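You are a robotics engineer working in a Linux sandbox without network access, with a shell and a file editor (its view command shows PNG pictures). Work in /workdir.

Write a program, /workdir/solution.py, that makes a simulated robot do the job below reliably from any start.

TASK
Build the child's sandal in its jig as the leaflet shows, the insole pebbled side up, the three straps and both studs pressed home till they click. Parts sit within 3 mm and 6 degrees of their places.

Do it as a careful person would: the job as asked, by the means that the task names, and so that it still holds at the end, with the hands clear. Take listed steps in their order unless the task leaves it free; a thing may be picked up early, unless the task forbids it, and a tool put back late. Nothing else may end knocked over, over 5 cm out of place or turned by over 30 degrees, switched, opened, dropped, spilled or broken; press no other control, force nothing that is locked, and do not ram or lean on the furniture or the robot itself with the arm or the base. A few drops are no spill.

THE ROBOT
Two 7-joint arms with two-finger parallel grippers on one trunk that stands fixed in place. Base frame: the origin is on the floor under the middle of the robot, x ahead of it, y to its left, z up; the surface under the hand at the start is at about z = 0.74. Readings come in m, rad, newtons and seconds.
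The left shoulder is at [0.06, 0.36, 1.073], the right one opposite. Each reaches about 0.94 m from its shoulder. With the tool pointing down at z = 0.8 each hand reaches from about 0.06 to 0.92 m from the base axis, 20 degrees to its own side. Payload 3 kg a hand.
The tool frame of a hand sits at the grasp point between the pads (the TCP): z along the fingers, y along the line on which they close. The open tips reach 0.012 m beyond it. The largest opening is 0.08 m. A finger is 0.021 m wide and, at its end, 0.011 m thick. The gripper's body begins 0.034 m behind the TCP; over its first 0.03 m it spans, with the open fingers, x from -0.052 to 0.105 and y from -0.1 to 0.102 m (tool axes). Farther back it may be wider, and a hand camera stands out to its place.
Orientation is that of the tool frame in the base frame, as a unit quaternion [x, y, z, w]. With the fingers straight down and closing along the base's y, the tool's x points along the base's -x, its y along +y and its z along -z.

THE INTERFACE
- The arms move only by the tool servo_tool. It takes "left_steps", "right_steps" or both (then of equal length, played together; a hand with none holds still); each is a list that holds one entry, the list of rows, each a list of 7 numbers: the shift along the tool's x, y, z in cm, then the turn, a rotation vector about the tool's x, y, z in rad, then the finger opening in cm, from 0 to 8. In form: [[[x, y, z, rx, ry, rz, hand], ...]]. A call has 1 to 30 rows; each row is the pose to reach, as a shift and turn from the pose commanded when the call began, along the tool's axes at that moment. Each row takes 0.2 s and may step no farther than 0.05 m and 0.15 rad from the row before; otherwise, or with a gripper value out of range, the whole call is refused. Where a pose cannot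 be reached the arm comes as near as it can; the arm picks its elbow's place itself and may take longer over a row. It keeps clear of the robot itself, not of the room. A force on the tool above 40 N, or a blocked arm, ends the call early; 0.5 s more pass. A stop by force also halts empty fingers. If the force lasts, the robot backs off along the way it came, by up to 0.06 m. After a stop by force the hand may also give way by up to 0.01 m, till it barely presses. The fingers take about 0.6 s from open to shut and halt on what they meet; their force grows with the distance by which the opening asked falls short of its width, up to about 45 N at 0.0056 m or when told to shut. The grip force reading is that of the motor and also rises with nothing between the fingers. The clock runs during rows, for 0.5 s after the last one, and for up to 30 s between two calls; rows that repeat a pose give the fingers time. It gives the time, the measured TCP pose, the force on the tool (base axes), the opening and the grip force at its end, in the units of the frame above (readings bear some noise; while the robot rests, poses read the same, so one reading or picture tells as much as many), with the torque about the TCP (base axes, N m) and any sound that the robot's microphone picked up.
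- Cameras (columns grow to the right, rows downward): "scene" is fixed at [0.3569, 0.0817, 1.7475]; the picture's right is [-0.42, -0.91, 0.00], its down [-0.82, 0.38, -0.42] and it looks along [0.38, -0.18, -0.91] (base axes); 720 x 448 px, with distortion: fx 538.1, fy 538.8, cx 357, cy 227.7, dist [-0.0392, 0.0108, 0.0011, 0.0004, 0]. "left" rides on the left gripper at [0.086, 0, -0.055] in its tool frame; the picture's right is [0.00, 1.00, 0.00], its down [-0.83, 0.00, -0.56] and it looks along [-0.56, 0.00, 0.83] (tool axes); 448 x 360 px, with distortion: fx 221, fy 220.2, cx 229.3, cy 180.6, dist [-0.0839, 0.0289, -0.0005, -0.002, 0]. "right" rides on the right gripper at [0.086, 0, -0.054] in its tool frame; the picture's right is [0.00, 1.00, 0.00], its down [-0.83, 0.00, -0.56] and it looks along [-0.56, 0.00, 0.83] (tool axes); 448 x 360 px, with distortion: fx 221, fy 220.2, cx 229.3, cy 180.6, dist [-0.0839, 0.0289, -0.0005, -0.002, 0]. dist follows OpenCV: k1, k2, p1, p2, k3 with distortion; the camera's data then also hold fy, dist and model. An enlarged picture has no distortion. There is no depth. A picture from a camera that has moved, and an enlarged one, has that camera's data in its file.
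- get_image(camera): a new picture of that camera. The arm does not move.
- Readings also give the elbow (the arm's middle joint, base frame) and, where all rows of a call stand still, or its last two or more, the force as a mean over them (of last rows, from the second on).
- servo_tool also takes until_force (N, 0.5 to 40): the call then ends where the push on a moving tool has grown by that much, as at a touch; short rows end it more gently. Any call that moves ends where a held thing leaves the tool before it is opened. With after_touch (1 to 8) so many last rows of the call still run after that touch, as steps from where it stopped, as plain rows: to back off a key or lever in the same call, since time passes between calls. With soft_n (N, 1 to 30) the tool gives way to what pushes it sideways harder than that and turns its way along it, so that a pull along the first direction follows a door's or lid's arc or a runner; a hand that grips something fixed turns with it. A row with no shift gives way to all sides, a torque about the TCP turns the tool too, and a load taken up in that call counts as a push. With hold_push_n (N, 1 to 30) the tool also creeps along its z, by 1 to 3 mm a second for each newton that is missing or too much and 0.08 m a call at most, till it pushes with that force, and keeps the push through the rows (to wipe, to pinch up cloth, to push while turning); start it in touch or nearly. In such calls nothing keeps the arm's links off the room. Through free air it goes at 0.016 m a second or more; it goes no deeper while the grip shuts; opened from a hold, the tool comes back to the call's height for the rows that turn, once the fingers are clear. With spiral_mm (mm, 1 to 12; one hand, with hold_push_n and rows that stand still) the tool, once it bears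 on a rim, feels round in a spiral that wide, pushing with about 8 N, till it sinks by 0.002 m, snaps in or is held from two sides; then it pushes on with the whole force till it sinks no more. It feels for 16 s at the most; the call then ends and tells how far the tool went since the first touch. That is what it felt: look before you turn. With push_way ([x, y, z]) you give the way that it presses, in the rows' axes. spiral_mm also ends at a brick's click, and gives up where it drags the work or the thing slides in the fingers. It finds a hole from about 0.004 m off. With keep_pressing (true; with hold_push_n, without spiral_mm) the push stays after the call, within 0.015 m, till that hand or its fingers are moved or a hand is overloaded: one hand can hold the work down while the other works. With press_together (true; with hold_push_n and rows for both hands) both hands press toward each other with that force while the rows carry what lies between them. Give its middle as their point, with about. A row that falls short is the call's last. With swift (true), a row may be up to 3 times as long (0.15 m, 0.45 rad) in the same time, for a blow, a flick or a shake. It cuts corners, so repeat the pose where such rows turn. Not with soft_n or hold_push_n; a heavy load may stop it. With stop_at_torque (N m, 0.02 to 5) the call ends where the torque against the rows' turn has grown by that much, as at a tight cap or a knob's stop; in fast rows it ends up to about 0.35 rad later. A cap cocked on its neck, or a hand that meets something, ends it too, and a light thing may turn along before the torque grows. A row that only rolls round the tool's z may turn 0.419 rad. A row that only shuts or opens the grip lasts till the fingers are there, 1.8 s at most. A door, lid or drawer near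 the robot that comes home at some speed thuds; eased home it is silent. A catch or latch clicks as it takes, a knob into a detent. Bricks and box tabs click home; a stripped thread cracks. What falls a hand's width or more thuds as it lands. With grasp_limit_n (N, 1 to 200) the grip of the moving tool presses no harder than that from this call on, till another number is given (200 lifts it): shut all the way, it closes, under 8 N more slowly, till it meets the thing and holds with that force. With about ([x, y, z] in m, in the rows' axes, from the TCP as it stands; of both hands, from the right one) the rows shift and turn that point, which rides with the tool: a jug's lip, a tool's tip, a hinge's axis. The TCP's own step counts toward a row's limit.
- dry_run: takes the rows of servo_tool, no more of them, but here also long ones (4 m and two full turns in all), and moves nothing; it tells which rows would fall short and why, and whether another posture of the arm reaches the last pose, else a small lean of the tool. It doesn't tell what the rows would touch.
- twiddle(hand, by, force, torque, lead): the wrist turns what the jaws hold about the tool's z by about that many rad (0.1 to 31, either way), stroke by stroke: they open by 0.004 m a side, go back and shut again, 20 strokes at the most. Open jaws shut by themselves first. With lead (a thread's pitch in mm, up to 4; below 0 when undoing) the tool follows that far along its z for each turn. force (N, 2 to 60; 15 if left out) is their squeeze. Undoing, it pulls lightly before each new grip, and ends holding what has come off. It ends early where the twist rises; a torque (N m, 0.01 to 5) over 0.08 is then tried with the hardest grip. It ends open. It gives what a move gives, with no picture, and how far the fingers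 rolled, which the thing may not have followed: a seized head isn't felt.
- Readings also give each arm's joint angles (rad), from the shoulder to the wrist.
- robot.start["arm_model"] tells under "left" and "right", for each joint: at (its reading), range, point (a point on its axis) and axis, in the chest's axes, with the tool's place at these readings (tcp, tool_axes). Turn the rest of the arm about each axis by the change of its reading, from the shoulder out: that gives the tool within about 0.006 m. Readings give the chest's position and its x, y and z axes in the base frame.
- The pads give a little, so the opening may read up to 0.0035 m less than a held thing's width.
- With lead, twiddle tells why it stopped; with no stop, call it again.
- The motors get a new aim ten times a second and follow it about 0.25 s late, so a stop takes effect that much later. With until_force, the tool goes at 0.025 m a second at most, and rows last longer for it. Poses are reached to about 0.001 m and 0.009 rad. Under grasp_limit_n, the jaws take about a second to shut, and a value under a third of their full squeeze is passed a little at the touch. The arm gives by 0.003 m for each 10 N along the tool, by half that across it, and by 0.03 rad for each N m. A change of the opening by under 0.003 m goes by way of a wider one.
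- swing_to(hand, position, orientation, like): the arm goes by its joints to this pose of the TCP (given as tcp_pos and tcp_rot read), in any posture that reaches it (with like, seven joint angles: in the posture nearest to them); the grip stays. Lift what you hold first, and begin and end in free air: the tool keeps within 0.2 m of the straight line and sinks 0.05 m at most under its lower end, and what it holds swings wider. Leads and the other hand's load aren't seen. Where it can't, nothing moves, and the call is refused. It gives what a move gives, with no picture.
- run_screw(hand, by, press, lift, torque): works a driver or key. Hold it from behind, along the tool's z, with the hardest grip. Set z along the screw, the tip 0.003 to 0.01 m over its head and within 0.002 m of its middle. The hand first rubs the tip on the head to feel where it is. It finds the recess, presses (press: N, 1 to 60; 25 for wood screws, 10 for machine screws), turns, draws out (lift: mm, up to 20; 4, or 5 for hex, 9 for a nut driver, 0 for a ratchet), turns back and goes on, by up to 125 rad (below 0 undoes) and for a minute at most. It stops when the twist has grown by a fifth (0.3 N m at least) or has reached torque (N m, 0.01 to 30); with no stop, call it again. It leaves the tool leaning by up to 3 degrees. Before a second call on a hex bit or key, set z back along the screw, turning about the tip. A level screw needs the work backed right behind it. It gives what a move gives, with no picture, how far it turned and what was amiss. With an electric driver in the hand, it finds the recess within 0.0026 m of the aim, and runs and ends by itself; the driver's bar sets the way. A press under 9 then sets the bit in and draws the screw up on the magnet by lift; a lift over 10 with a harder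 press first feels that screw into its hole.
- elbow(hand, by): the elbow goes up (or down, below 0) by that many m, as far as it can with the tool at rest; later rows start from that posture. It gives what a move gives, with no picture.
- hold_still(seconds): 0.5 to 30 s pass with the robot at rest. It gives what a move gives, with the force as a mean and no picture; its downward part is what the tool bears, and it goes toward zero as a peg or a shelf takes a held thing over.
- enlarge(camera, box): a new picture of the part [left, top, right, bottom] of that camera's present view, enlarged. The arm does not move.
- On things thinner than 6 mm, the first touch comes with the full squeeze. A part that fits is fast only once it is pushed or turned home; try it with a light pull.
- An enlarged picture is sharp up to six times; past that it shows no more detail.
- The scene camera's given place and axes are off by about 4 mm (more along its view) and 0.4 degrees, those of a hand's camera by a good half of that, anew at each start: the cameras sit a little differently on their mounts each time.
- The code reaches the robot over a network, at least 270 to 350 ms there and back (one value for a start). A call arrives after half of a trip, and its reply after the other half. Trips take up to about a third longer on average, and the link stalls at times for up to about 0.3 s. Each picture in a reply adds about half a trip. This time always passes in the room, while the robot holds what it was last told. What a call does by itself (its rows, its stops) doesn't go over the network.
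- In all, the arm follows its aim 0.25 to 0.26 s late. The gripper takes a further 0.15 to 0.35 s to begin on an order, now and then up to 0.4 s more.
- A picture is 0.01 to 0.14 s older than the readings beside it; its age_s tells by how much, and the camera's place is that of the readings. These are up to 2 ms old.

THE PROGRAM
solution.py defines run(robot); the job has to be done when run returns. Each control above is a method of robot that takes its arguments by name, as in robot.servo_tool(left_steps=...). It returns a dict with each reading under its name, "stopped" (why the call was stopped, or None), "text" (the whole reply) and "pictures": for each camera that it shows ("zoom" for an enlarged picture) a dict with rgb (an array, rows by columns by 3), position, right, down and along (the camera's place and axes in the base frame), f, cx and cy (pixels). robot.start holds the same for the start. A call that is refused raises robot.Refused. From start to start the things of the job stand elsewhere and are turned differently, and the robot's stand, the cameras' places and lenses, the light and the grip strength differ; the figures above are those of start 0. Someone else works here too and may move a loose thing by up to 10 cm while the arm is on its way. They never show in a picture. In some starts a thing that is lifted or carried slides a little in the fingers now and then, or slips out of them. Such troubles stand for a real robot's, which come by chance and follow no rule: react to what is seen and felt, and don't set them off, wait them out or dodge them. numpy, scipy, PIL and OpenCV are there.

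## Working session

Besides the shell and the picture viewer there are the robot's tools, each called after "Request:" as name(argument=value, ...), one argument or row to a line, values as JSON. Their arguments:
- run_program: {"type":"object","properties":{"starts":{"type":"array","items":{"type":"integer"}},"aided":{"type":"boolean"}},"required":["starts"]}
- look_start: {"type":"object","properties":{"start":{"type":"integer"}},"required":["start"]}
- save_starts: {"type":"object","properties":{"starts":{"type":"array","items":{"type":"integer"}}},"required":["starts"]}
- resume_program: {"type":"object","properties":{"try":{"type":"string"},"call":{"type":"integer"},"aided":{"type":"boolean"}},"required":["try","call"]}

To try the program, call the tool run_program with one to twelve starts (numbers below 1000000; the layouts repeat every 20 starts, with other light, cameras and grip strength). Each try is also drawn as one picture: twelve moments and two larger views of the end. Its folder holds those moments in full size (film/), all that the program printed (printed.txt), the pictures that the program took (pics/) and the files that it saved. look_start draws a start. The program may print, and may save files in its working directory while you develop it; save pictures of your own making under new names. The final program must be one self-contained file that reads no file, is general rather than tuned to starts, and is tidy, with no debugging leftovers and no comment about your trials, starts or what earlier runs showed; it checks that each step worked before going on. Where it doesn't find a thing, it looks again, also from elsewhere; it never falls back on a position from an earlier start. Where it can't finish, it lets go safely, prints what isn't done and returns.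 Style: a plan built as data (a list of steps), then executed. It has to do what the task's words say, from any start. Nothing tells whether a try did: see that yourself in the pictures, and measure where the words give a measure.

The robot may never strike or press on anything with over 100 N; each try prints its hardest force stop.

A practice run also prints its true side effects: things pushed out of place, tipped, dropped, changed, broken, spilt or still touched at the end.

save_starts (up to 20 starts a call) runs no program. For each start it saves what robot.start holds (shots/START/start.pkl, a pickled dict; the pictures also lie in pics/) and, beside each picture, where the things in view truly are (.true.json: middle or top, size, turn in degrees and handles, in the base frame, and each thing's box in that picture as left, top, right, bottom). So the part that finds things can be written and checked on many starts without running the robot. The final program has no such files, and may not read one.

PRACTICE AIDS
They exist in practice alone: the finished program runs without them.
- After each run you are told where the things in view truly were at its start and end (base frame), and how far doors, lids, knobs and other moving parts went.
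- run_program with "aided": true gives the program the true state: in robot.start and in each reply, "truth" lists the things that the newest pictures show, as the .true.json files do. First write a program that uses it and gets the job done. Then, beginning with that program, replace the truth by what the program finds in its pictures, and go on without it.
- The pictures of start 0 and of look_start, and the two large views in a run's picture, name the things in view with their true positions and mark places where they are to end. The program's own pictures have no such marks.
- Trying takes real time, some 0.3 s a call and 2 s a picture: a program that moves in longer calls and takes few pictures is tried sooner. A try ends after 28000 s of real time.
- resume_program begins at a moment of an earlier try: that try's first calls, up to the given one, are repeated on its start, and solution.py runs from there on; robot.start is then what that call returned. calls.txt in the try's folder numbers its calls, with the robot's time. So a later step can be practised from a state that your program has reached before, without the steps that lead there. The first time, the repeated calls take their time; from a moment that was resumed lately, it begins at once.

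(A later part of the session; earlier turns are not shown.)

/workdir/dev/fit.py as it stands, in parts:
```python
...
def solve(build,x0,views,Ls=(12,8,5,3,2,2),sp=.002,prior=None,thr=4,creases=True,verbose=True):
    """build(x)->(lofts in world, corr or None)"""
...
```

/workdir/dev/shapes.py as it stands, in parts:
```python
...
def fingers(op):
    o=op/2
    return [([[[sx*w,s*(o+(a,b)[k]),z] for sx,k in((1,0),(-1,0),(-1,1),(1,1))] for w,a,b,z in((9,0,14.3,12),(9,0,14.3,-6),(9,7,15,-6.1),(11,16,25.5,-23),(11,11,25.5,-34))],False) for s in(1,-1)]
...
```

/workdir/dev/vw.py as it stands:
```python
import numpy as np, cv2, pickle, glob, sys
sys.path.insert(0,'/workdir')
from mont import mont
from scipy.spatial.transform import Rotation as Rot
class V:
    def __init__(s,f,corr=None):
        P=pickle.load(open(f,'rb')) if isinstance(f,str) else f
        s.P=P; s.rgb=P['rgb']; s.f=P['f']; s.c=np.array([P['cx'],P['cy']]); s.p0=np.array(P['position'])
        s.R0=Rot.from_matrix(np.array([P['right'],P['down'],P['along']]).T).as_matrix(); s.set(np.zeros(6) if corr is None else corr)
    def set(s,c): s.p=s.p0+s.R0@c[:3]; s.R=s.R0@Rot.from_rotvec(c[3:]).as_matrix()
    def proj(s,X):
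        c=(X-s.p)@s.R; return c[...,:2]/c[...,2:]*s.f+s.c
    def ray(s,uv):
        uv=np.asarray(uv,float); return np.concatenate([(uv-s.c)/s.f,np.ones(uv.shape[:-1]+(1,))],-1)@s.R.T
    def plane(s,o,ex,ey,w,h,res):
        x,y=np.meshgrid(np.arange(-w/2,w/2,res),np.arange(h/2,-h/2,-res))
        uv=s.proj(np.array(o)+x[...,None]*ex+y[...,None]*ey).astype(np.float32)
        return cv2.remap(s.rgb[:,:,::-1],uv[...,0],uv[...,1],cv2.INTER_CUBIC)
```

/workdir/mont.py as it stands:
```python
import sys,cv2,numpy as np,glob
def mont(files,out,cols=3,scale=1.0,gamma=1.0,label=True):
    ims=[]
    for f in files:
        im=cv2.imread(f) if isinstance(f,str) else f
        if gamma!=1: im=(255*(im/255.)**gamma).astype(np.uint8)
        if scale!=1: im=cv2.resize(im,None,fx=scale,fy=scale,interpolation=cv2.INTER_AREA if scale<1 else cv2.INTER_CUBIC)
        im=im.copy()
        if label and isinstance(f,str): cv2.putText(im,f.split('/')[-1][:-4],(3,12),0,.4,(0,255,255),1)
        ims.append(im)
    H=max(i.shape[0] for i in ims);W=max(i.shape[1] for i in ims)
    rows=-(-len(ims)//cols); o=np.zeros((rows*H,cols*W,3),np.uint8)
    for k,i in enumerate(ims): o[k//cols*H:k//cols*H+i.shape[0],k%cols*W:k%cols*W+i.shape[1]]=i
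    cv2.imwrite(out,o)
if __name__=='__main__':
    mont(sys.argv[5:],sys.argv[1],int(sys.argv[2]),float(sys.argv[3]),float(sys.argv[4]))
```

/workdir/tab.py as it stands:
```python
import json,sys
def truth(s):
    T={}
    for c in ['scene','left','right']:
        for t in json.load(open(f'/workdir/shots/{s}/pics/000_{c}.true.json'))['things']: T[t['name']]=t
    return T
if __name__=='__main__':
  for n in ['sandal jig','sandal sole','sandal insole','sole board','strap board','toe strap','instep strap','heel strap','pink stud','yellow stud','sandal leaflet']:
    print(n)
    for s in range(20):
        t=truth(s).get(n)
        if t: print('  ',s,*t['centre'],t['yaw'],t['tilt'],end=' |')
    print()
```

View /workdir/pics/m.png

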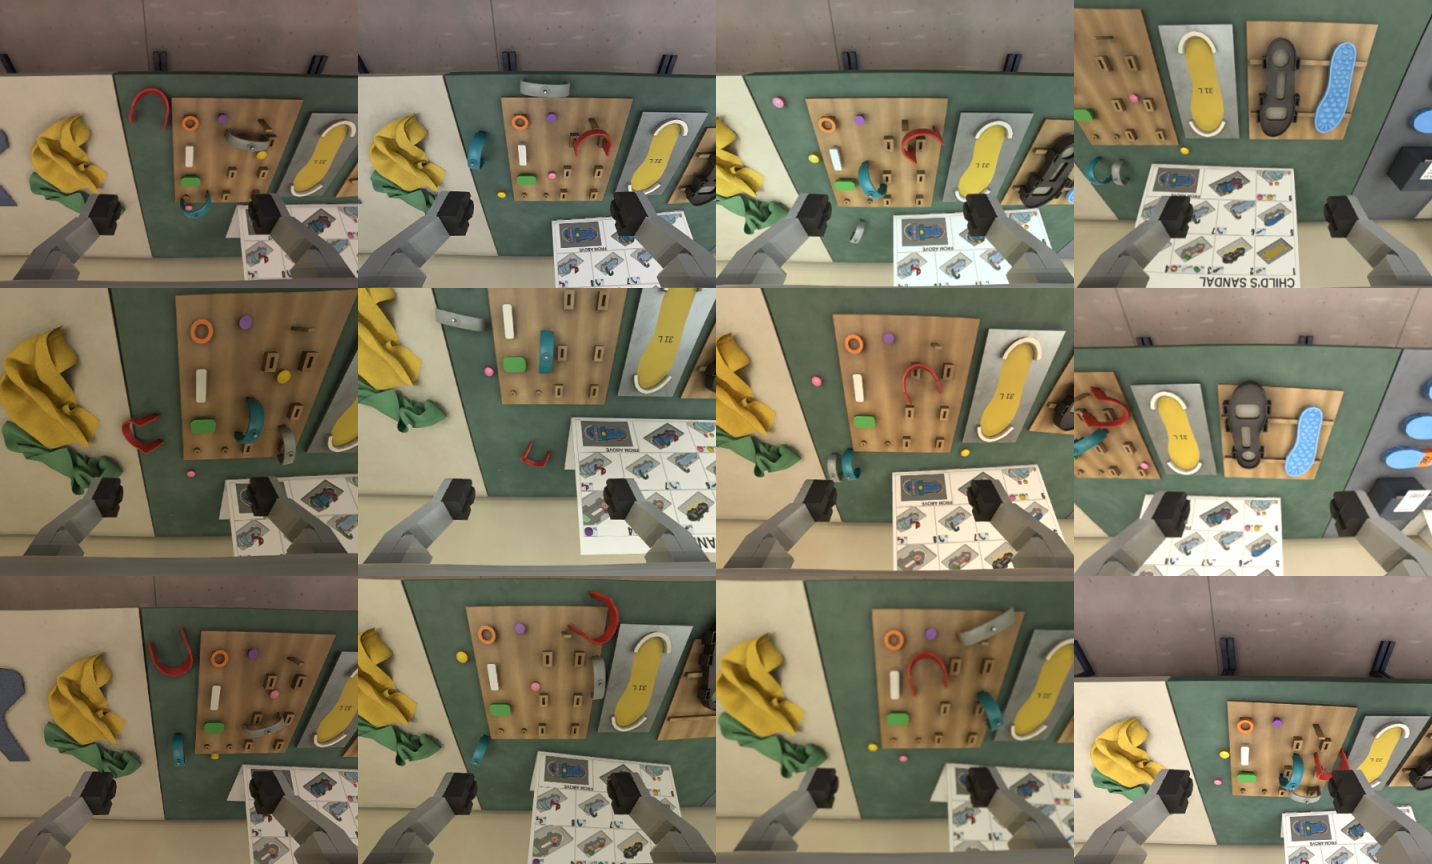

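```bash
mkdir -p /workdir/src; cd /workdir/src; cat > 10_geometry.py <<'E'
"""Builds the child's sandal in its jig, following the leaflet.

The job is the list PLAN at the end of this file. Every part is found by fitting its shape to
pictures from the hand cameras, gripped in a way that suits both where it lies and where it goes,
measured again in the fingers, set in under a force guard and checked before the next step.

Lengths are millimetres, angles degrees unless marked, poses 4 x 4 matrices in the base frame.
"""
import itertools
from dataclasses import dataclass, field

import cv2
import numpy as np
from scipy import fft, ndimage
from scipy.spatial.transform import Rotation

X, Y, Z = np.eye(3)
TABLE = 740.0
HANDS = ("left", "right")


class Trouble(Exception):
    """A step did not go as expected."""


# ---------------------------------------------------------------- poses

def unit(v):
    return v / (np.linalg.norm(v, axis=-1, keepdims=True) + 1e-12)


def pose(position=(0, 0, 0), rotation=np.eye(3)):
    out = np.eye(4)
    out[:3, :3], out[:3, 3] = rotation, position
    return out


def shift(x=0.0, y=0.0, z=0.0):
    return pose((x, y, z))


def turn(axis, degrees):
    return pose(rotation=Rotation.from_rotvec(np.multiply(axis, degrees), degrees=True).as_matrix())


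def inv(T):
    return np.linalg.inv(T)


def apply(T, points):
    """Moves points by one pose, or by each of a stack of poses."""
    points = np.asarray(points, float)
    if T.ndim == 2:
        return points @ T[:3, :3].T + T[:3, 3]
    return points @ T[:, :3, :3].transpose(0, 2, 1) + T[:, None, :3, 3]


def rotvec(T):
    return Rotation.from_matrix(T[..., :3, :3]).as_rotvec()


def nudge(T, twist, about):
    """Shifts a pose by twist[:3] and turns it by twist[3:] (rad) about a point."""
    R = Rotation.from_rotvec(twist[3:]).as_matrix()
    return pose(about + twist[:3] - R @ about, R) @ T


def angle(a, b):
    return np.degrees(np.arccos(np.clip(np.sum(unit(a) * unit(b), axis=-1), -1, 1)))


def aligned(a, b):
    """The shortest turn that takes direction a to direction b."""
    axis = np.cross(a, b)
    if np.linalg.norm(axis) < 1e-6:
        axis = np.cross(a, X if abs(a[0]) < 0.9 else Y)
    return turn(unit(axis), angle(a, b))


DOWN = turn(Y, 180)
E
cat > 20_shapes.py <<'E'


# ---------------------------------------------------------------- shapes

class Mesh:
    """Solids lofted through loops of points. `solids` have the thing's colour, `trim` may not."""

    def __init__(self, solids, trim=()):
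        points, faces, own = [], [], 0
        for number, (loops, endless) in enumerate([*solids, *trim]):
            loops = np.asarray(loops, float)
            corners = loops.reshape(-1, 3)
            tris = self._triangles(*loops.shape[:2], endless)
            if np.linalg.det(corners[tris] - corners.mean(0)).sum() < 0:
                tris = tris[:, ::-1]
            faces.append(tris + sum(map(len, points)))
            points.append(corners)
            own += len(tris) * (number < len(solids))
        self.points, self.faces = np.vstack(points), np.vstack(faces)
        tris = self.points[self.faces]
        normals = np.cross(tris[:, 1] - tris[:, 0], tris[:, 2] - tris[:, 0])
        self.normals = unit(normals)

        sides = {}
        for number, face in enumerate(self.faces.tolist()):
            for a, b in zip(face, face[1:] + face[:1]):
                sides.setdefault((min(a, b), max(a, b)), []).append(number)
        edges = np.array([(*ends, both[0], both[-1]) for ends, both in sides.items()])
        bend = angle(self.normals[edges[:, 2]], self.normals[edges[:, 3]])
        self.edges, self.sharp = edges[bend > 0.5], bend[bend > 0.5] > 40
        self.own_edge = self.edges[:, 2] < own

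        rng = np.random.default_rng(0)
        area = np.linalg.norm(normals[:own], axis=1)
        chosen = rng.choice(own, 2500, p=area / area.sum())
        self.cloud = np.einsum("nk,nkd->nd", rng.dirichlet(np.ones(3), 2500), tris[chosen])
        self.centre = (self.cloud.min(0) + self.cloud.max(0)) / 2
        self.radius = np.linalg.norm(self.cloud - self.centre, axis=1).max()
        self.extent = np.linalg.norm(self.points - self.centre, axis=1).max()

    @staticmethod
    def _triangles(count, size, endless):
        ids = np.arange(count * size).reshape(count, size)
        quads = [(ids[i, j - 1], ids[i, j], ids[(i + 1) % count, j], ids[(i + 1) % count, j - 1])
                 for i in range(count if endless else count - 1) for j in range(size)]
        for cap in () if endless else (ids[0, ::-1], ids[-1]):
            quads += [(cap[j], cap[j + 1], cap[-j - 2], cap[-j - 1]) for j in range(size // 2 - 1)]
        return np.array([t for a, b, c, d in quads for t in ((a, b, c), (a, c, d))])

    def hides(self, eye, points, slack=0.5):
        """Which points this mesh hides from the eye; all in the mesh's own frame."""
        rays = points - eye
        hidden = np.zeros(len(points), bool)
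        near = np.linalg.norm(np.cross(unit(rays), self.centre - eye), axis=1) < self.extent
        if near.any():
            tris = self.points[self.faces] - eye
            basis = np.linalg.inv(tris[np.linalg.det(tris) < -1e-3]).astype(np.float32)
            a, b, c = (rays[near].astype(np.float32) @ basis[:, :, k].T for k in range(3))
            beyond = 1 + slack / np.linalg.norm(rays[near], axis=1, keepdims=True)
            hidden[near] = ((a > 0) & (b > 0) & (c > 0) & (a + b + c > beyond)).any(1)
        return hidden

    def contours(self, eye, spacing):
        """Points on the edges seen from the eye, their directions, and the outward
        direction at those on the outline of the coloured solids (zero at the others)."""
        start, end = self.points[self.edges[:, 0]], self.points[self.edges[:, 1]]
        normals = self.normals[self.edges[:, 2:]]
        facing = np.einsum("nkd,nd->nk", normals, eye - start) > 0
        outline = facing[:, 0] != facing[:, 1]
        length = np.linalg.norm(end - start, axis=1) * (outline | self.sharp & facing.any(1))
        total = np.cumsum(length)
        marks = np.arange(spacing / 2, total[-1], spacing)
        edge = np.searchsorted(total, marks)
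        along = unit(end - start)[edge]
        points = end[edge] - along * (total[edge] - marks)[:, None]
        outward = normals[edge].sum(1) * (outline & self.own_edge)[edge, None]
        seen = ~self.hides(eye, points)
        return points[seen], along[seen], outward[seen]


def circle(radius, count=32):
    a = (np.arange(count) + 0.5) * 2 * np.pi / count
    return radius * np.c_[np.cos(a), np.sin(a)]


def oblong(length, width, corner=0.0):
    signs = np.array([(1, 1), (-1, 1), (-1, -1), (1, -1)])
    centres = signs * (length / 2 - corner, width / 2 - corner)
    if not corner:
        return centres
    a = (np.arange(4)[:, None] + np.linspace(0, 1, 6)) * np.pi / 2
    return (centres[:, None] + corner * np.stack([np.cos(a), np.sin(a)], -1)).reshape(-1, 2)


def widened(polygon, by):
    along = unit(np.roll(polygon, -1, 0) - polygon)
    normal = np.c_[along[:, 1], -along[:, 0]]
    mitre = normal + np.roll(normal, 1, 0)
    return polygon + by * mitre / np.sum(mitre * normal, 1, keepdims=True)


def stack(levels, endless=False):
    return [np.c_[polygon, np.full(len(polygon), z)] for polygon, z in levels], endless


def prism(polygon, bottom, top):
    return stack([(polygon, bottom), (polygon, top)])


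def lathe(profile, endless=False):
    return stack([(circle(r), z) for r, z in profile], endless)


LAST_X = (-102, -98, -91, -82, -72, -60, -46, -34, -22, -10, 2,
          14, 26, 38, 50, 61, 72, 82, 90, 96, 101)
LAST_LEFT = (10.0, 16.5, 22.4, 26.3, 28.0, 29.0, 29.6, 30.6, 31.6, 33.0, 34.5,
             36.2, 37.4, 37.3, 37.0, 34.2, 30.5, 25.2, 19.4, 13.0, 4.3)
LAST_RIGHT = (-9.8, -16.3, -22.2, -26.1, -27.7, -28.0, -26.7, -25.7, -24.3, -25.1, -26.5,
              -30.4, -34.8, -38.3, -38.8, -38.6, -37.4, -34.2, -30.5, -25.6, -18.8)
LAST = np.vstack([(-104.4, 0.1), np.c_[LAST_X, LAST_RIGHT], (104.4, -7.5),
                  np.c_[LAST_X, LAST_LEFT][::-1]])
BED, RIM, INSERT, TAB, PLATE, BOARD = 16.0, 22.1, 8.0, 12.1, 11.4, 8.0
POCKETS = {"ring": (-69.2, 0.1), "shank": (-16.0, 4.0), "cushion": (46.2, -1.0)}
SOCKETS = {"heel strap": (-60.2, 0.6), "instep strap": (14.1, 1.8), "toe strap": (54.3, -0.8)}
HALF_SPAN = {"heel strap": 31.0, "instep strap": 37.6, "toe strap": 40.25}
POST_FOOT = {"instep strap": 49.3, "toe strap": 33.5}
BAND_WIDTH = {"instep strap": 24.0, "toe strap": 21.0}


def fence(corners, profile):
    """A wall along some corners of the sole's outline; the profile is (outward, height)."""
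    return np.stack([np.c_[widened(LAST, out)[corners], np.full(len(corners), z)]
                     for out, z in profile], 1), False


def sole_mesh():
    rim = ((0, BED), (0, RIM), (-1.6, RIM), (-3, BED))
    solids = [prism(LAST, 0, BED), fence(range(-7, 8), rim), fence(range(11, 34), rim)]
    socket = ((21.6, 10.4, 0), (21.6, 10.4, RIM), (18.5, 7.3, RIM), (15.5, 4.3, RIM - 2.5),
              (15.5, 4.3, 0))
    for (name, (x, y)), side in itertools.product(SOCKETS.items(), (1, -1)):
        at = (x, y + side * HALF_SPAN[name])
        solids.append(stack([(oblong(a, b) + at, z) for a, b, z in socket], endless=True))
    mouths = {"ring": circle(16.45), "shank": oblong(57.8, 17.7, 4.5),
              "cushion": oblong(31.8, 47.8, 9.5)}
    return Mesh(solids, [prism(mouths[n] + POCKETS[n], BED - 0.1, BED) for n in POCKETS])


def jig_mesh():
    guide = ((10.1, 0), (10.1, 10.4), (2.9, 10.4), (0.9, 6), (0.9, 0))
    return Mesh([prism(widened(LAST, 0.45), -0.1, 0)],
                [prism(oblong(250, 140), -PLATE, -0.1),
                 fence(range(-4, 5), guide), fence(range(17, 28), guide)])


def tabs(name):
    steps = ((13, 1.8, -TAB), (15, 3.8, 1 - TAB), (15, 3.8, 0))
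    return [stack([(oblong(a, b) + (0, side * HALF_SPAN[name]), z) for a, b, z in steps])
            for side in (1, -1)]


def band(line, thickness):
    """The two faces of a band that follows a line in a plane."""
    along = unit(np.gradient(line, axis=0))
    out = np.c_[along[:, 1], -along[:, 0]] * thickness / 2
    return line + out, line - out


def arch_mesh(name, upright, rise, flatness):
    a, half, foot = np.linspace(0, np.pi, 21), HALF_SPAN[name], POST_FOOT[name]
    arc = np.c_[half * np.sign(np.cos(a)) * np.abs(np.cos(a)) ** flatness,
                upright + rise * np.abs(np.sin(a)) ** flatness]
    outer, inner = band(np.vstack([(half, 0), arc, (-half, 0)]), 3.4)
    w = BAND_WIDTH[name] / 2
    loops = [[(w, *o), (-w, *o), (-w, *i), (w, *i)] for o, i in zip(outer, inner)]
    post = lathe([(2.9, foot), (2.9, foot + 6.2), (2.1, foot + 7)])
    return Mesh([(loops, False), *tabs(name), prism(circle(7.9, 16), foot - 3, foot)], [post])


def heel_mesh():
    a, half = np.linspace(0, np.pi, 19), HALF_SPAN["heel strap"]
    outer, inner = band(np.c_[-10.2 - 36.5 * np.sin(a), half * np.cos(a)], 3.8)
    loops = [[(*o, z), (*o, z - 16.1), (*i, z - 16.1), (*i, z)]
             for o, i, z in zip(outer, inner, 36.4 + 10.3 * np.sin(a))]
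    legs = [prism(oblong(20.4, 3.8) + (0, y), 0, 36.4) for y in (half, -half)]
    return Mesh([(loops, False), *legs, *tabs("heel strap")])


def stud_mesh(r):
    return Mesh([lathe([(0.1, 7.5), (3.2, 7.5), (3.2, 1.2), (4.4, 0), (r, 0), (r, 8.6),
                        (0.85 * r, 10.4), (0.55 * r, 12.2), (0.1, 13)])])


def strap_board_mesh():
    holders = [prism(oblong(28, 20) + (x, 50 + side * HALF_SPAN[name]), 0, 14)
               for name, x in (("heel strap", -60), ("instep strap", 30), ("toe strap", 112))
               for side in (1, -1)]
    pegs = [prism(circle(r, 8) + (118, y), 0, h) for y in (-36, -93) for r, h in ((7, 8), (3, 15))]
    stands = [prism(oblong(a, b) + at, 0, h) for a, b, at, h in (
        (5, 14, (-105, 50), 44), (24, 24, (-105, -90), 7.5), (11, 11, (-115, -30), 7.5),
        (48, 9, (-25, -90), 7.5), (22, 38, (52, -85), 7.5))]
    return Mesh([prism(oblong(300, 250), -BOARD, 0)], holders + pegs + stands)


def sole_board_mesh():
    rails = [prism(oblong(10, 220) + (x, 0), 0, 10) for x in (-57, 54)]
    return Mesh([prism(oblong(260, 250), -BOARD, 0)], rails)


def finger_mesh(opening):
    levels = ((9, 0, 14.3, 12), (9, 0, 14.3, -6), (9, 7, 15, -6.1), (11, 16, 25.5, -23),
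              (11, 11, 25.5, -34))
    return Mesh([stack([(oblong(2 * w, b - a) + (0, side * (opening + a + b) / 2), z)
                        for w, a, b, z in levels]) for side in (1, -1)])


@dataclass
class Kind:
    """What a thing looks like. `turns` is its symmetry about its z: 1, 2, or 0 if round.
    `flips` says it is the same upside down; `flat` that it only ever lies flat."""
    mesh: Mesh
    colour: str
    turns: int = 1
    flips: bool = False
    flat: bool = False

    def twins(self, step=15):
        """All the poses, in the thing's own frame, that look alike."""
        spins = [turn(Z, a) for a in range(0, 360, 360 // self.turns if self.turns else step)]
        flip = shift(z=INSERT) @ turn(X, 180)
        return np.array(spins + [s @ flip for s in spins if self.flips])


KINDS = {
    "jig": Kind(jig_mesh(), "yellow", flat=True),
    "strap board": Kind(strap_board_mesh(), "wood", flat=True),
    "sole board": Kind(sole_board_mesh(), "wood", turns=2, flat=True),
    "sole": Kind(sole_mesh(), "black"),
    "insole": Kind(Mesh([prism(widened(LAST, -4), 0, 7.2)]), "blue"),
    "cushion": Kind(Mesh([prism(oblong(30, 46, 8.8), 0, INSERT)]), "green", turns=2, flips=True),
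    "shank": Kind(Mesh([prism(oblong(56, 16, 4), 0, INSERT)]), "grey", turns=2, flips=True),
    "ring": Kind(Mesh([lathe([(15.55, 0), (15.55, INSERT), (10.2, INSERT), (9.25, INSERT - 1),
                              (9.25, 0)], endless=True)]), "orange", turns=0, flips=True),
    "core": Kind(Mesh([prism(circle(8.5), 0, INSERT)]), "purple", turns=0, flips=True),
    "toe strap": Kind(arch_mesh("toe strap", 14.1, 16.3, 1.09), "grey", turns=2),
    "instep strap": Kind(arch_mesh("instep strap", 12.0, 34.0, 1.0), "teal", turns=2),
    "heel strap": Kind(heel_mesh(), "red"),
    "pink stud": Kind(stud_mesh(9.5), "pink", turns=0),
    "yellow stud": Kind(stud_mesh(11.0), "yellow", turns=0),
}
E
cd ../dev; cat > col2.py <<'E'
from vw import *
d='../runs/004_start2/'
f=lambda c:np.round([np.log((c[0]+8)/(c[1]+8)),np.log((c[2]+8)/(c[1]+8)),c.mean()],2)
for X in ([.64,-.25,.748],[.64,-.295,.764],[.66,-.35,.74]):
  for n in sorted(glob.glob(d+'board0_*.pkl')+glob.glob(d+'board4_*.pkl')):
    v=V(n);u=v.proj(np.array(X)).astype(int)
    if 10<u[0]<438 and 10<u[1]<348: print(n[-12:-4],f(v.rgb[u[1]-2:u[1]+3,u[0]-2:u[0]+3].mean((0,1))),int(v.rgb.mean()),end=' | ')
  print()
E
python3 col2.py
```

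```text
board0_0 [ 1.3000e-01 -2.2000e-01  1.5673e+02] 113 | board0_1 [ 1.4000e-01 -2.2000e-01  1.4461e+02] 108 | board0_7 [ 1.4000e-01 -2.2000e-01  1.4484e+02] 128 | board4_0 [  0.15  -0.29 138.76] 103 | board4_1 [  0.16  -0.29 136.03] 104 | board4_7 [  0.16  -0.29 141.72] 124 | 
board0_0 [ 0.0000e+00 -4.0000e-02  2.4065e+02] 113 | board0_1 [ 0.0000e+00 -4.0000e-02  2.2179e+02] 108 | board0_7 [ 0.0000e+00 -4.0000e-02  2.2199e+02] 128 | board4_0 [ 1.0000e-02 -5.0000e-02  2.2364e+02] 103 | board4_1 [ 0.0000e+00 -6.0000e-02  2.1815e+02] 104 | board4_7 [ 0.0000e+00 -6.0000e-02  2.2841e+02] 124 | 
board0_0 [-1.800e-01 -8.000e-02  9.736e+01] 113 | board0_1 [-1.800e-01 -8.000e-02  9.024e+01] 108 | oard0_10 [-1.800e-01 -8.000e-02  8.592e+01] 111 | board0_7 [-1.800e-01 -9.000e-02  9.092e+01] 128 | board4_0 [-0.2  -0.1  88.05] 103 | board4_1 [-0.2  -0.1  86.29] 104 | oard4_10 [-0.19 -0.1  88.89] 117 | board4_7 [-0.19 -0.1  90.75] 124 | 
```

```bash
cd /workdir/src; cat > 30_vision.py <<'E'


# ---------------------------------------------------------------- pictures

# Colours as segments in (log red/green, log blue/green), balanced on the grey of the fingers.
COLOURS = {
    "grey": ((-0.03, 0.0), (0.03, -0.08)), "mat": ((-0.12, -0.09), (-0.26, -0.17)),
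    "wood": ((0.12, -0.19), (0.34, -0.52)), "yellow": ((0.06, -0.55), (0.2, -1.6)),
    "blue": ((-0.17, 0.16), (-0.5, 0.42)), "purple": ((0.16, 0.3), (0.5, 0.75)),
    "green": ((-0.32, -0.36), (-0.7, -0.8)), "orange": ((0.4, -0.48), (0.85, -0.95)),
    "teal": ((-0.28, 0.03), (-1.2, 0.1)), "pink": ((0.22, 0.1), (0.65, 0.2)),
    "red": ((0.6, -0.1), (1.3, -0.3)), "beige": ((0.04, -0.2), (0.08, -0.3)),
    "dusk": ((0.08, -0.04), (0.16, -0.08)),
}


def camera_pose(picture):
    axes = np.array([picture["right"], picture["down"], picture["along"]]).T
    return pose(1000 * np.array(picture["position"]), Rotation.from_matrix(axes).as_matrix())


class Camera:
    """A hand camera: its lens, its stated mount, the measured error of that, and its white."""

    def __init__(self, picture, tool, opening):
        self.f, self.middle = picture["f"], np.array([picture["cx"], picture["cy"]])
        self.size = np.array(picture["rgb"].shape[1::-1])
        self.mounts, self.error = [], np.eye(4)
        view = View(self, picture, tool, opening)
        spots = [(10, side * (opening / 2 + 18 + d), -15 - 1.5 * d)
                 for side in (1, -1) for d in np.linspace(-2, 2, 9)]
        self.white = np.median(sample(view.rgb, view.project(apply(tool, spots))), 0) + 8.0

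    @property
    def stated_mount(self):
        mean = np.mean(self.mounts, 0)
        return pose(mean[:3, 3], Rotation.from_matrix(mean[:3, :3]).as_matrix())


def sample(image, pixels):
    pixels = np.asarray(pixels, np.float32)
    flat = pixels.reshape(-1, pixels.shape[-2], 2)
    values = cv2.remap(image, flat[..., 0], flat[..., 1], cv2.INTER_LINEAR,
                       borderMode=cv2.BORDER_REPLICATE)
    return values.reshape(pixels.shape[:-1] + image.shape[2:])


class View:
    """One picture without distortion, and where it was taken from."""

    def __init__(self, camera, picture, tool, opening):
        self.camera, self.stated, self.tool = camera, camera_pose(picture), tool
        self.f, self.middle = picture["f"], np.array([picture["cx"], picture["cy"]])
        self.rgb, self.fingers, self.masks = picture["rgb"], finger_mesh(opening), {}
        self.size = np.array(self.rgb.shape[1::-1])
        if picture.get("dist") is not None:
            lens, ideal = (np.array([[self.f, 0, self.middle[0]], [0, fy, self.middle[1]], Z])
                           for fy in (picture["fy"], self.f))
            self.rgb = cv2.undistort(self.rgb, lens, np.array(picture["dist"], float), None, ideal)
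        self.lab = cv2.cvtColor(self.rgb.astype(np.float32) / 255, cv2.COLOR_RGB2Lab)
        camera.mounts.append(inv(tool) @ self.stated)

    @property
    def pose(self):
        return self.stated @ self.camera.error

    @property
    def eye(self):
        return self.pose[:3, 3]

    def project(self, points):
        local = apply(inv(self.pose), points)
        return local[..., :2] / np.maximum(local[..., 2:], 1) * self.f + self.middle

    def inside(self, pixels, margin=0.0):
        return ((pixels >= margin) & (pixels <= self.size - 1 - margin)).all(-1)

    def mask(self, colour):
        """Where the picture has this colour; for "open", where the fingers leave it free."""
        if not self.masks:
            logs = np.log((cv2.GaussianBlur(self.rgb, (3, 3), 0.6) + 8.0) / self.camera.white)
            hue = (logs[..., ::2] - logs[..., 1:2]).astype(np.float32)
            gaps = []
            for a, b in np.array(list(COLOURS.values()), np.float32):
                t = np.clip((hue - a) @ (b - a) / np.sum((b - a) ** 2), 0, 1)
                gaps.append(np.sum((hue - a - t[..., None] * (b - a)) ** 2, -1))
            nearest, light = np.argmin(gaps, 0), logs.mean(-1)
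            found = {name: nearest == k for k, name in enumerate(COLOURS)}
            found["black"] = (found["grey"] | found["dusk"]) & (light < -0.25)
            found["paper"] = (found["grey"] | found["beige"]) & (light > 0.3)
            found["grey"] = found["grey"] & (light > -0.9)
            free = np.ones(self.rgb.shape[:2], np.uint8)
            corners = self.project(apply(self.tool, self.fingers.points))
            for face in np.round(corners).astype(np.int32)[self.fingers.faces]:
                cv2.fillConvexPoly(free, face, 0)
            found["open"] = cv2.erode(free, np.ones((5, 5), np.uint8)) > 0
            self.masks = found
        return self.masks[colour].astype(np.float32)

    def unhidden(self, points, others):
        """Which points are in the picture and not behind the fingers or the (mesh, pose) others."""
        seen = self.inside(self.project(points), 3)
        for mesh, at in [(self.fingers, self.tool), *others]:
            back = inv(at)
            seen[seen] = ~mesh.hides(apply(back, self.eye), apply(back, points[seen]), 1.2)
        return seen


# ---------------------------------------------------------------- fitting shapes to pictures

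@dataclass
class Edges:
    """Points of a shape's edges, each with the line in one picture that it should lie on."""
    view: View
    points: np.ndarray
    targets: np.ndarray
    normals: np.ndarray
    found: np.ndarray
    outline: np.ndarray

    def misfit(self, at):
        """Distances from the lines, and their slopes for moves of the point and the camera."""
        view, world = self.view, apply(at, self.points)
        local = apply(inv(view.pose), world)
        error = np.sum((view.project(world) - self.targets) * self.normals, 1)
        slope = np.c_[self.normals, -np.sum(self.normals * local[:, :2], 1) / local[:, 2]]
        return (error * local[:, 2] / view.f, world, slope @ view.pose[:3, :3].T,
                -np.c_[slope, np.cross(local, slope)])


def pixel_size(view, point):
    return apply(inv(view.pose), point)[2] / view.f


def match_edges(view, kind, at, reach, others):
    """Looks across each visible edge of the shape, as far as reach, for an edge in the picture."""
    mesh = kind.mesh
    pixel = pixel_size(view, apply(at, mesh.centre))
    points, along, outward = mesh.contours(apply(inv(at), view.eye), max(mesh.radius / 45, pixel))
    keep = outward.any(1) | (reach <= 2 and pixel < 1) | kind.flat
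    keep[keep] = view.unhidden(apply(at, points[keep]), others)
    if pixel <= 0 or keep.sum() < 8:
        return None
    points, along, outward = points[keep], along[keep], outward[keep]
    pixels, ahead, out = (view.project(apply(at, points + 0.1 * d)) for d in (0, along, outward))
    tangent = unit(ahead - pixels)
    normal = np.c_[tangent[:, 1], -tangent[:, 0]]
    normal *= np.where(np.sum((out - pixels) * normal, 1) < 0, -1, 1)[:, None]

    span = np.clip(reach / pixel, 1.5, 60)
    steps = np.arange(-span - 4, span + 4.1, 0.5)
    line = pixels[:, None] + normal[:, None] * steps[:, None]
    side = tangent[:, None] * min(1.5, 0.5 / pixel)
    profile = sum(sample(view.lab, line + k * side) for k in (-1, 0, 1)) / 3
    slope = 2 * np.linalg.norm(ndimage.gaussian_filter1d(profile, 1.4, 1, order=1), axis=2)
    leaves = -8 * ndimage.gaussian_filter1d(sample(view.mask(kind.colour), line), 3, 1, order=1)
    peak = (slope > np.roll(slope, 1, 1)) & (slope >= np.roll(slope, -1, 1))
    peak &= (np.abs(steps) <= span) & view.inside(line, 2) & (slope > 1.3)
    score = peak * np.minimum(slope, 8) * np.exp(-(steps / span) ** 2)
    score = score * (0.2 + np.clip(leaves, 0, 1) * outward.any(1)[:, None])
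    best, rows = np.maximum(score.argmax(1), 1), np.arange(len(score))
    a, b, c = (slope[rows, best + k] for k in (-1, 0, 1))
    offset = steps[best] + np.clip(0.25 * (a - c) / np.minimum(a - 2 * b + c, -1e-6), -0.5, 0.5)
    return Edges(view, points, pixels + normal * offset[:, None], normal, score.max(1) > 0,
                 outward.any(1))


@dataclass
class Fit:
    """A pose, and how well each picture bears it out (0 to 1, None where it is not seen)."""
    pose: np.ndarray
    grades: list

    @property
    def grade(self):
        grades = [g for g in self.grades if g is not None]
        return (np.mean(grades) + min(grades)) / 2 if grades else 0.0


LOOSE, LYING_FLAT = (20, 20, 20, 30, 30, 30), (20, 20, 5, 0.05, 0.05, 20)
COARSE, FINE = (8, 5, 3, 2, 1.2, 0.8, 0.6), (3, 2, 1.2, 0.8, 0.6)
MOUNT_DOUBT = np.array([2.5, 2.5, 2.5, 0.004, 0.004, 0.004])


def refine(kind, start, views, others=(), doubt=LOOSE, reaches=COARSE, camera=None):
    """Fits a pose to the edges in the views. `doubt` is how far off the start may be along and
    about the base axes. With a camera, the error of its mount is fitted as well."""
    at, centre = start, kind.mesh.centre
    stiffness = np.r_[doubt[:3], np.radians(doubt[3:]), MOUNT_DOUBT] ** -2.0
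    for reach in reaches:
        matches = [match_edges(view, kind, at, reach, others) for view in views]
        for _ in range(3):
            about = apply(at, centre)
            strayed = np.r_[about - apply(start, centre), rotvec(at @ inv(start)), np.zeros(6)]
            if camera:
                strayed[6:] = np.r_[camera.error[:3, 3], rotvec(camera.error)]
            normal, pull = np.diag(stiffness), stiffness * strayed
            for edges in filter(None, matches):
                error, world, slope, lens = edges.misfit(at)
                pixel = pixel_size(edges.view, about)
                jacobian = np.c_[slope, np.cross(world - about, slope),
                                 lens * (edges.view.camera is camera)]
                weight = edges.found / (1 + (error / max(reach / 3, pixel / 2)) ** 2)
                weight *= 40 / max(len(error), 80) / (0.1 ** 2 + (pixel / 3) ** 2)
                normal += jacobian.T @ (jacobian * weight[:, None])
                pull += jacobian.T @ (weight * error)
            step = -np.linalg.solve(normal, pull)
            at = nudge(at, step[:6], about)
            if camera:
                camera.error = camera.error @ nudge(np.eye(4), step[6:], np.zeros(3))
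    return Fit(at, [agreement(view, kind, at, others) for view in views])


def agreement(view, kind, at, others=()):
    """The share of the outline that lies on edges, times the share of the surface in colour."""
    edges = match_edges(view, kind, at, 1.5, others)
    cloud = kind.mesh.cloud[:500]
    cloud = apply(at, cloud[~kind.mesh.hides(apply(inv(at), view.eye), cloud)])
    cloud = cloud[view.unhidden(cloud, others)]
    if edges is None or edges.outline.sum() < 12 or len(cloud) < 10:
        return None
    tolerance = 0.35 + 0.6 * pixel_size(view, apply(at, kind.mesh.centre))
    on_edge = edges.found * np.exp(-(edges.misfit(at)[0] / tolerance) ** 2)
    coloured = sample(view.mask(kind.colour), view.project(cloud)).mean()
    return float(np.average(on_edge, weights=edges.outline + 0.3) * min(1, coloured / 0.7))


def attitudes(kind, tumbled):
    """Orientations to try: standing or lying as usual, or tumbled any way."""
    ups = [Z]
    if tumbled and not kind.flat:
        for tilt in range(15, 91 if kind.flips else 181, 15):
            count = max(1, round(18 * np.sin(np.radians(tilt))))
            ups += [apply(turn(Z, 360 * k / count) @ turn(X, tilt), Z) for k in range(count)]
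    step = 15 if len(ups) > 1 else 5
    spins = [turn(Z, a) for a in range(0, 360 // kind.turns if kind.turns else 1, step)]
    return (np.array(spins)[:, None] @ np.array([aligned(up, Z) for up in ups])).reshape(-1, 4, 4)


def silhouette_search(kind, views, near, tumbled, count):
    """The poses near a point whose silhouettes best fill the thing's colour in all the views."""
    mesh, size = kind.mesh, 56
    cell = mesh.radius / 12
    turned = attitudes(kind, tumbled)
    clouds = apply(turned, mesh.cloud[:1200] - mesh.centre).astype(np.float32)
    grid = np.stack(np.meshgrid(np.arange(size), np.arange(size)), -1) - size / 2
    scores = []
    for view in views:
        distance, frame = np.linalg.norm(near - view.eye), aligned(Z, near - view.eye)[:3, :3]
        pixels = view.project(near + cell * grid @ frame[:, :2].T)
        blur = max(0.3, 0.4 * cell / abs(pixel_size(view, near)))
        mask = sample(cv2.GaussianBlur(view.mask(kind.colour), (0, 0), blur), pixels)
        known = sample(view.mask("open"), pixels) * view.inside(pixels)
        local = clouds @ frame.astype(np.float32)
        cells = np.rint(local[..., :2] / (cell * (1 + local[..., 2:] / distance))).astype(int)
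        stamps = np.zeros((len(turned), size, size), np.uint8)
        stamps[np.arange(len(turned))[:, None], cells[..., 1] + size // 2,
               cells[..., 0] + size // 2] = 1
        rings = cv2.dilate(stamps.reshape(-1, size), np.ones((5, 5), np.uint8))
        rings = rings.reshape(stamps.shape) - stamps
        kernels = sum(sign * k / k.sum((1, 2), np.float32, keepdims=True)
                      for sign, k in ((np.float32(1), stamps), (np.float32(-1), rings)))
        spectrum = fft.rfft2(fft.ifftshift(mask * known + 0.3 * (1 - known)).astype(np.float32))
        scores.append((fft.irfft2(np.conj(fft.rfft2(kernels)) * spectrum), frame, distance))

    across = cell * np.arange(-13, 14)
    hopeful = np.argsort(-sum(s.max((1, 2)) for s, _, _ in scores))[:150]
    ranked = []
    for k in hopeful:
        heights = TABLE + np.array([0, 8, 16, 24]) - clouds[k, :, 2].min() - near[2]
        moves = np.stack(np.meshgrid(across, across, heights), -1).reshape(-1, 3)
        total = 0
        for score, frame, distance in scores:
            local = moves @ frame
            total += sample(score[k], local[:, :2] / (cell * (1 + local[:, 2:] / distance))
                            + size / 2)
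        best = np.argmax(total)
        ranked.append((total[best] / len(views),
                       pose(near + moves[best]) @ turned[k] @ pose(-mesh.centre)))
    distinct = []
    for score, at in sorted(ranked, key=lambda item: -item[0]):
        if len(distinct) < count and all(mismatch(kind, at, b)[1] > 25 for _, b in distinct):
            distinct.append((score, at))
    return distinct


def mismatch(kind, a, b):
    """How far apart two poses of a thing are, in position and in angle, allowing for symmetry."""
    twins = b @ kind.twins(step=360)
    if kind.turns:
        turned = np.degrees(np.linalg.norm(rotvec(inv(a) @ twins), axis=1)).min()
    else:
        turned = angle(a[:3, 2], twins[:, :3, 2]).min()
    return np.linalg.norm(apply(a, kind.mesh.centre) - apply(b, kind.mesh.centre)), turned


def recognise(kind, views, near, others=(), tumbled=False):
    """The best fit of a thing lying near a point, without a guess at how it is turned."""
    doubt = LYING_FLAT if kind.flat else LOOSE
    starts = [at for _, at in silhouette_search(kind, views, near, tumbled, 6 if tumbled else 2)]
    fits = [refine(kind, at, views, others, doubt) for at in starts]
    return max(fits, key=lambda fit: fit.grade + 0.04 * fit.pose[2, 2])


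def likely_spots(kind, views, count=4):
    """Places on the bench where the views show a patch of a thing's colour and size."""
    cell, mesh = 3.0, kind.mesh
    height = TABLE + 8 + (mesh.centre[2] - mesh.cloud[:, 2].min())
    grid = np.stack(np.meshgrid(np.arange(300, 1100, cell), np.arange(-700, 700, cell), [height],
                                indexing="ij"), -1)[:, :, 0]
    votes, voters = 0.0, 0.0
    for view in views:
        pixels = view.project(grid)
        known = sample(view.mask("open"), pixels) * view.inside(pixels)
        votes, voters = votes + known * sample(view.mask(kind.colour), pixels), voters + known
    share, width = votes / (voters + 0.5), mesh.radius / cell
    patch = ndimage.gaussian_filter(share, 0.45 * width) - ndimage.gaussian_filter(share, width)
    peaks = np.argwhere((patch == ndimage.maximum_filter(patch, int(1.5 * width))) & (patch > 0.01))
    return [grid[i, j] for i, j in sorted(peaks, key=lambda p: -patch[p[0], p[1]])[:count]]
E
cd ../dev; cat > load.py <<'E'
import glob,sys,pickle,time,types
sys.path.insert(0,'/workdir')
from mont import mont
from tab import truth
src=''.join(open(f).read() for f in sorted(glob.glob('/workdir/src/*.py')))
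open('/workdir/dev/sol.py','w').write(src)
from sol import *
NAMES={'jig':'sandal jig','sole':'sandal sole','insole':'sandal insole','cushion':'ball cushion','ring':'heel ring','core':'heel core'}
def toolof(s,h): return pose(1000*np.array(s[h+'_tcp_pos']),Rotation.from_quat(s[h+'_tcp_rot']).as_matrix())
def startviews(s):
    d=pickle.load(open(f'/workdir/shots/{s}/start.pkl','rb'));cams={};vs=[]
    for h in HANDS:
        cams[h]=Camera(d['pictures'][h],toolof(d,h),80);vs.append(View(cams[h],d['pictures'][h],toolof(d,h),80))
    return d,cams,vs
def draw(v,items,sc=1,gamma=.8):
    im=cv2.resize((255*(v.rgb[:,:,::-1]/255.)**gamma).astype(np.uint8),None,fx=sc,fy=sc,interpolation=cv2.INTER_CUBIC)
    for mesh,at in items:
        p=mesh.contours(apply(inv(at),v.eye),max(.3,3*abs(pixel_size(v,apply(at,mesh.centre)))/sc))[0]
        for u in (v.project(apply(at,p))+.5)*sc-.5:
            if np.abs(u).max()<5000: cv2.circle(im,tuple(np.round(u*8).astype(int).tolist()),5,(0,255,0),-1,cv2.LINE_AA,3)
    return im
def desc(name,at):
    m=KINDS[name].mesh;return f'{np.round(apply(at,m.centre),1)} yaw {np.degrees(np.arctan2(at[1,0],at[0,0])):.1f} tilt {angle(at[:3,2],Z):.1f}'
E
cat > t1.py <<'E'
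from load import *
d,cams,_=startviews(2)
def V(f,h):
    P=pickle.load(open(f,'rb'));return View(cams[h],P,toolof(P['state'],h),P['state'][h+'_opening']*1000)
d4='../runs/004_start2/'
cams['right'].error=nudge(np.eye(4),np.array([-.1,2.2,4.2,-.0028,-.0025,-.0028]),np.zeros(3))
T=truth(2);ims=[]
for name,h,fs in [('jig','left',['jigL1_0','jigL2_0']),('sole','left',['sole3_0','sole4_0']),('insole','left',['ins2_0','ins3_0']),('ring','right',['board3_5','board4_5']),('core','right',['board3_6','board4_6']),('shank','right',['board3_7','board4_7']),('cushion','right',['board3_8','board4_8']),('toe strap','right',['board3_9','board4_9']),('instep strap','right',['board3_10','board4_10']),('heel strap','right',['board3_11','board4_11']),('pink stud','right',['board3_3','board4_3']),('strap board','right',['board3_0','board4_0'])]:
    vs=[V(d4+f+'.pkl',h) for f in fs];c=np.array(T[NAMES.get(name,name)]['centre'])*1000
    for tb in(False,True):
        t=time.time();f=recognise(KINDS[name],vs,c+[6,-5,0],tumbled=tb);print(name,tb,c,desc(name,f.pose),f.grades and np.round(np.array(f.grades,float),2),round(time.time()-t,1))
    ims.append(draw(vs[0],[(KINDS[name].mesh,f.pose)]))
mont(ims,'../pics/m.png',4,.7)
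E
python3 t1.py
```

```text
jig False [665.  15. 751.] [664.4  13.3 752.4] yaw 0.1 tilt 0.0 [0.8  0.75] 1.3
jig True [665.  15. 751.] [664.4  13.3 752.4] yaw 0.1 tilt 0.0 [0.8  0.75] 1.8
sole False [702. 180. 769.] [701.4 179.  770.6] yaw 4.2 tilt 0.3 [0.66 0.77] 1.3
sole True [702. 180. 769.] [701.4 179.  770.6] yaw 4.2 tilt 0.3 [0.66 0.77] 6.3
insole False [693. 304. 762.] [692.3 303.5 763. ] yaw 4.3 tilt 0.4 [0.89 0.79] 0.7
insole True [693. 304. 762.] [692.3 303.5 763. ] yaw 4.3 tilt 0.4 [0.89 0.79] 3.9
ring False [ 560. -295.  760.] [ 559.6 -294.9  760.1] yaw -0.5 tilt 0.4 [0.85 0.93] 0.6
ring True [ 560. -295.  760.] [ 559.6 -294.9  760.1] yaw -4.4 tilt 0.4 [0.85 0.93] 1.7
core False [ 550. -235.  760.] [ 549.6 -234.8  760.2] yaw 29.9 tilt 0.5 [0.9  0.72] 0.5
core True [ 550. -235.  760.] [ 549.6 -234.8  760.2] yaw -15.8 tilt 0.5 [0.9  0.73] 1.3
shank False [ 640. -295.  760.] [ 639.6 -294.6  761.2] yaw -0.1 tilt 26.2 [0.62 0.52] 0.7
shank True [ 640. -295.  760.] [ 639.6 -294.6  761.2] yaw -0.1 tilt 26.2 [0.62 0.53] 1.7
cushion False [ 717. -290.  760.] [ 716.9 -289.8  759.7] yaw -0.2 tilt 0.3 [0.91 0.84] 0.6
cushion True [ 717. -290.  760.] [ 716.9 -289.8  759.7] yaw -0.2 tilt 0.3 [0.91 0.84] 1.4
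toe strap False [ 492. -248.  766.] [ 491.6 -247.9  762.8] yaw 176.6 tilt 0.1 [0.72 0.91] 0.7
toe strap True [ 492. -248.  766.] [ 491.6 -247.9  762.8] yaw -3.4 tilt 0.0 [0.71 0.91] 3.1
instep strap False [ 629. -388.  774.] [ 628.6 -388.5  770.6] yaw 74.9 tilt 0.1 [0.86 0.77] 0.7
instep strap True [ 629. -388.  774.] [ 628.7 -388.6  770.6] yaw 74.9 tilt 0.2 [0.85 0.79] 3.1
heel strap False [ 586. -155.  779.] [ 585.6 -154.8  779.1] yaw 0.0 tilt 0.1 [0.75 0.75] 0.8
heel strap True [ 586. -155.  779.] [ 585.6 -154.8  779.1] yaw 0.0 tilt 0.1 [0.75 0.75] 4.8
pink stud False [ 707. -228.  754.] [ 706.8 -228.   755. ] yaw 5.5 tilt 3.0 [0.85 0.89] 0.3
pink stud True [ 707. -228.  754.] [ 706.8 -228.   755. ] yaw 5.5 tilt 3.0 [0.85 0.89] 0.8
strap board False [ 665. -205.  766.] [ 660.2 -207.   750.6] yaw 0.0 tilt 0.0 [0.32 0.19] 0.9
strap board True [ 665. -205.  766.] [ 660.2 -207.   750.6] yaw 0.0 tilt 0.0 [0.32 0.19] 1.3
```

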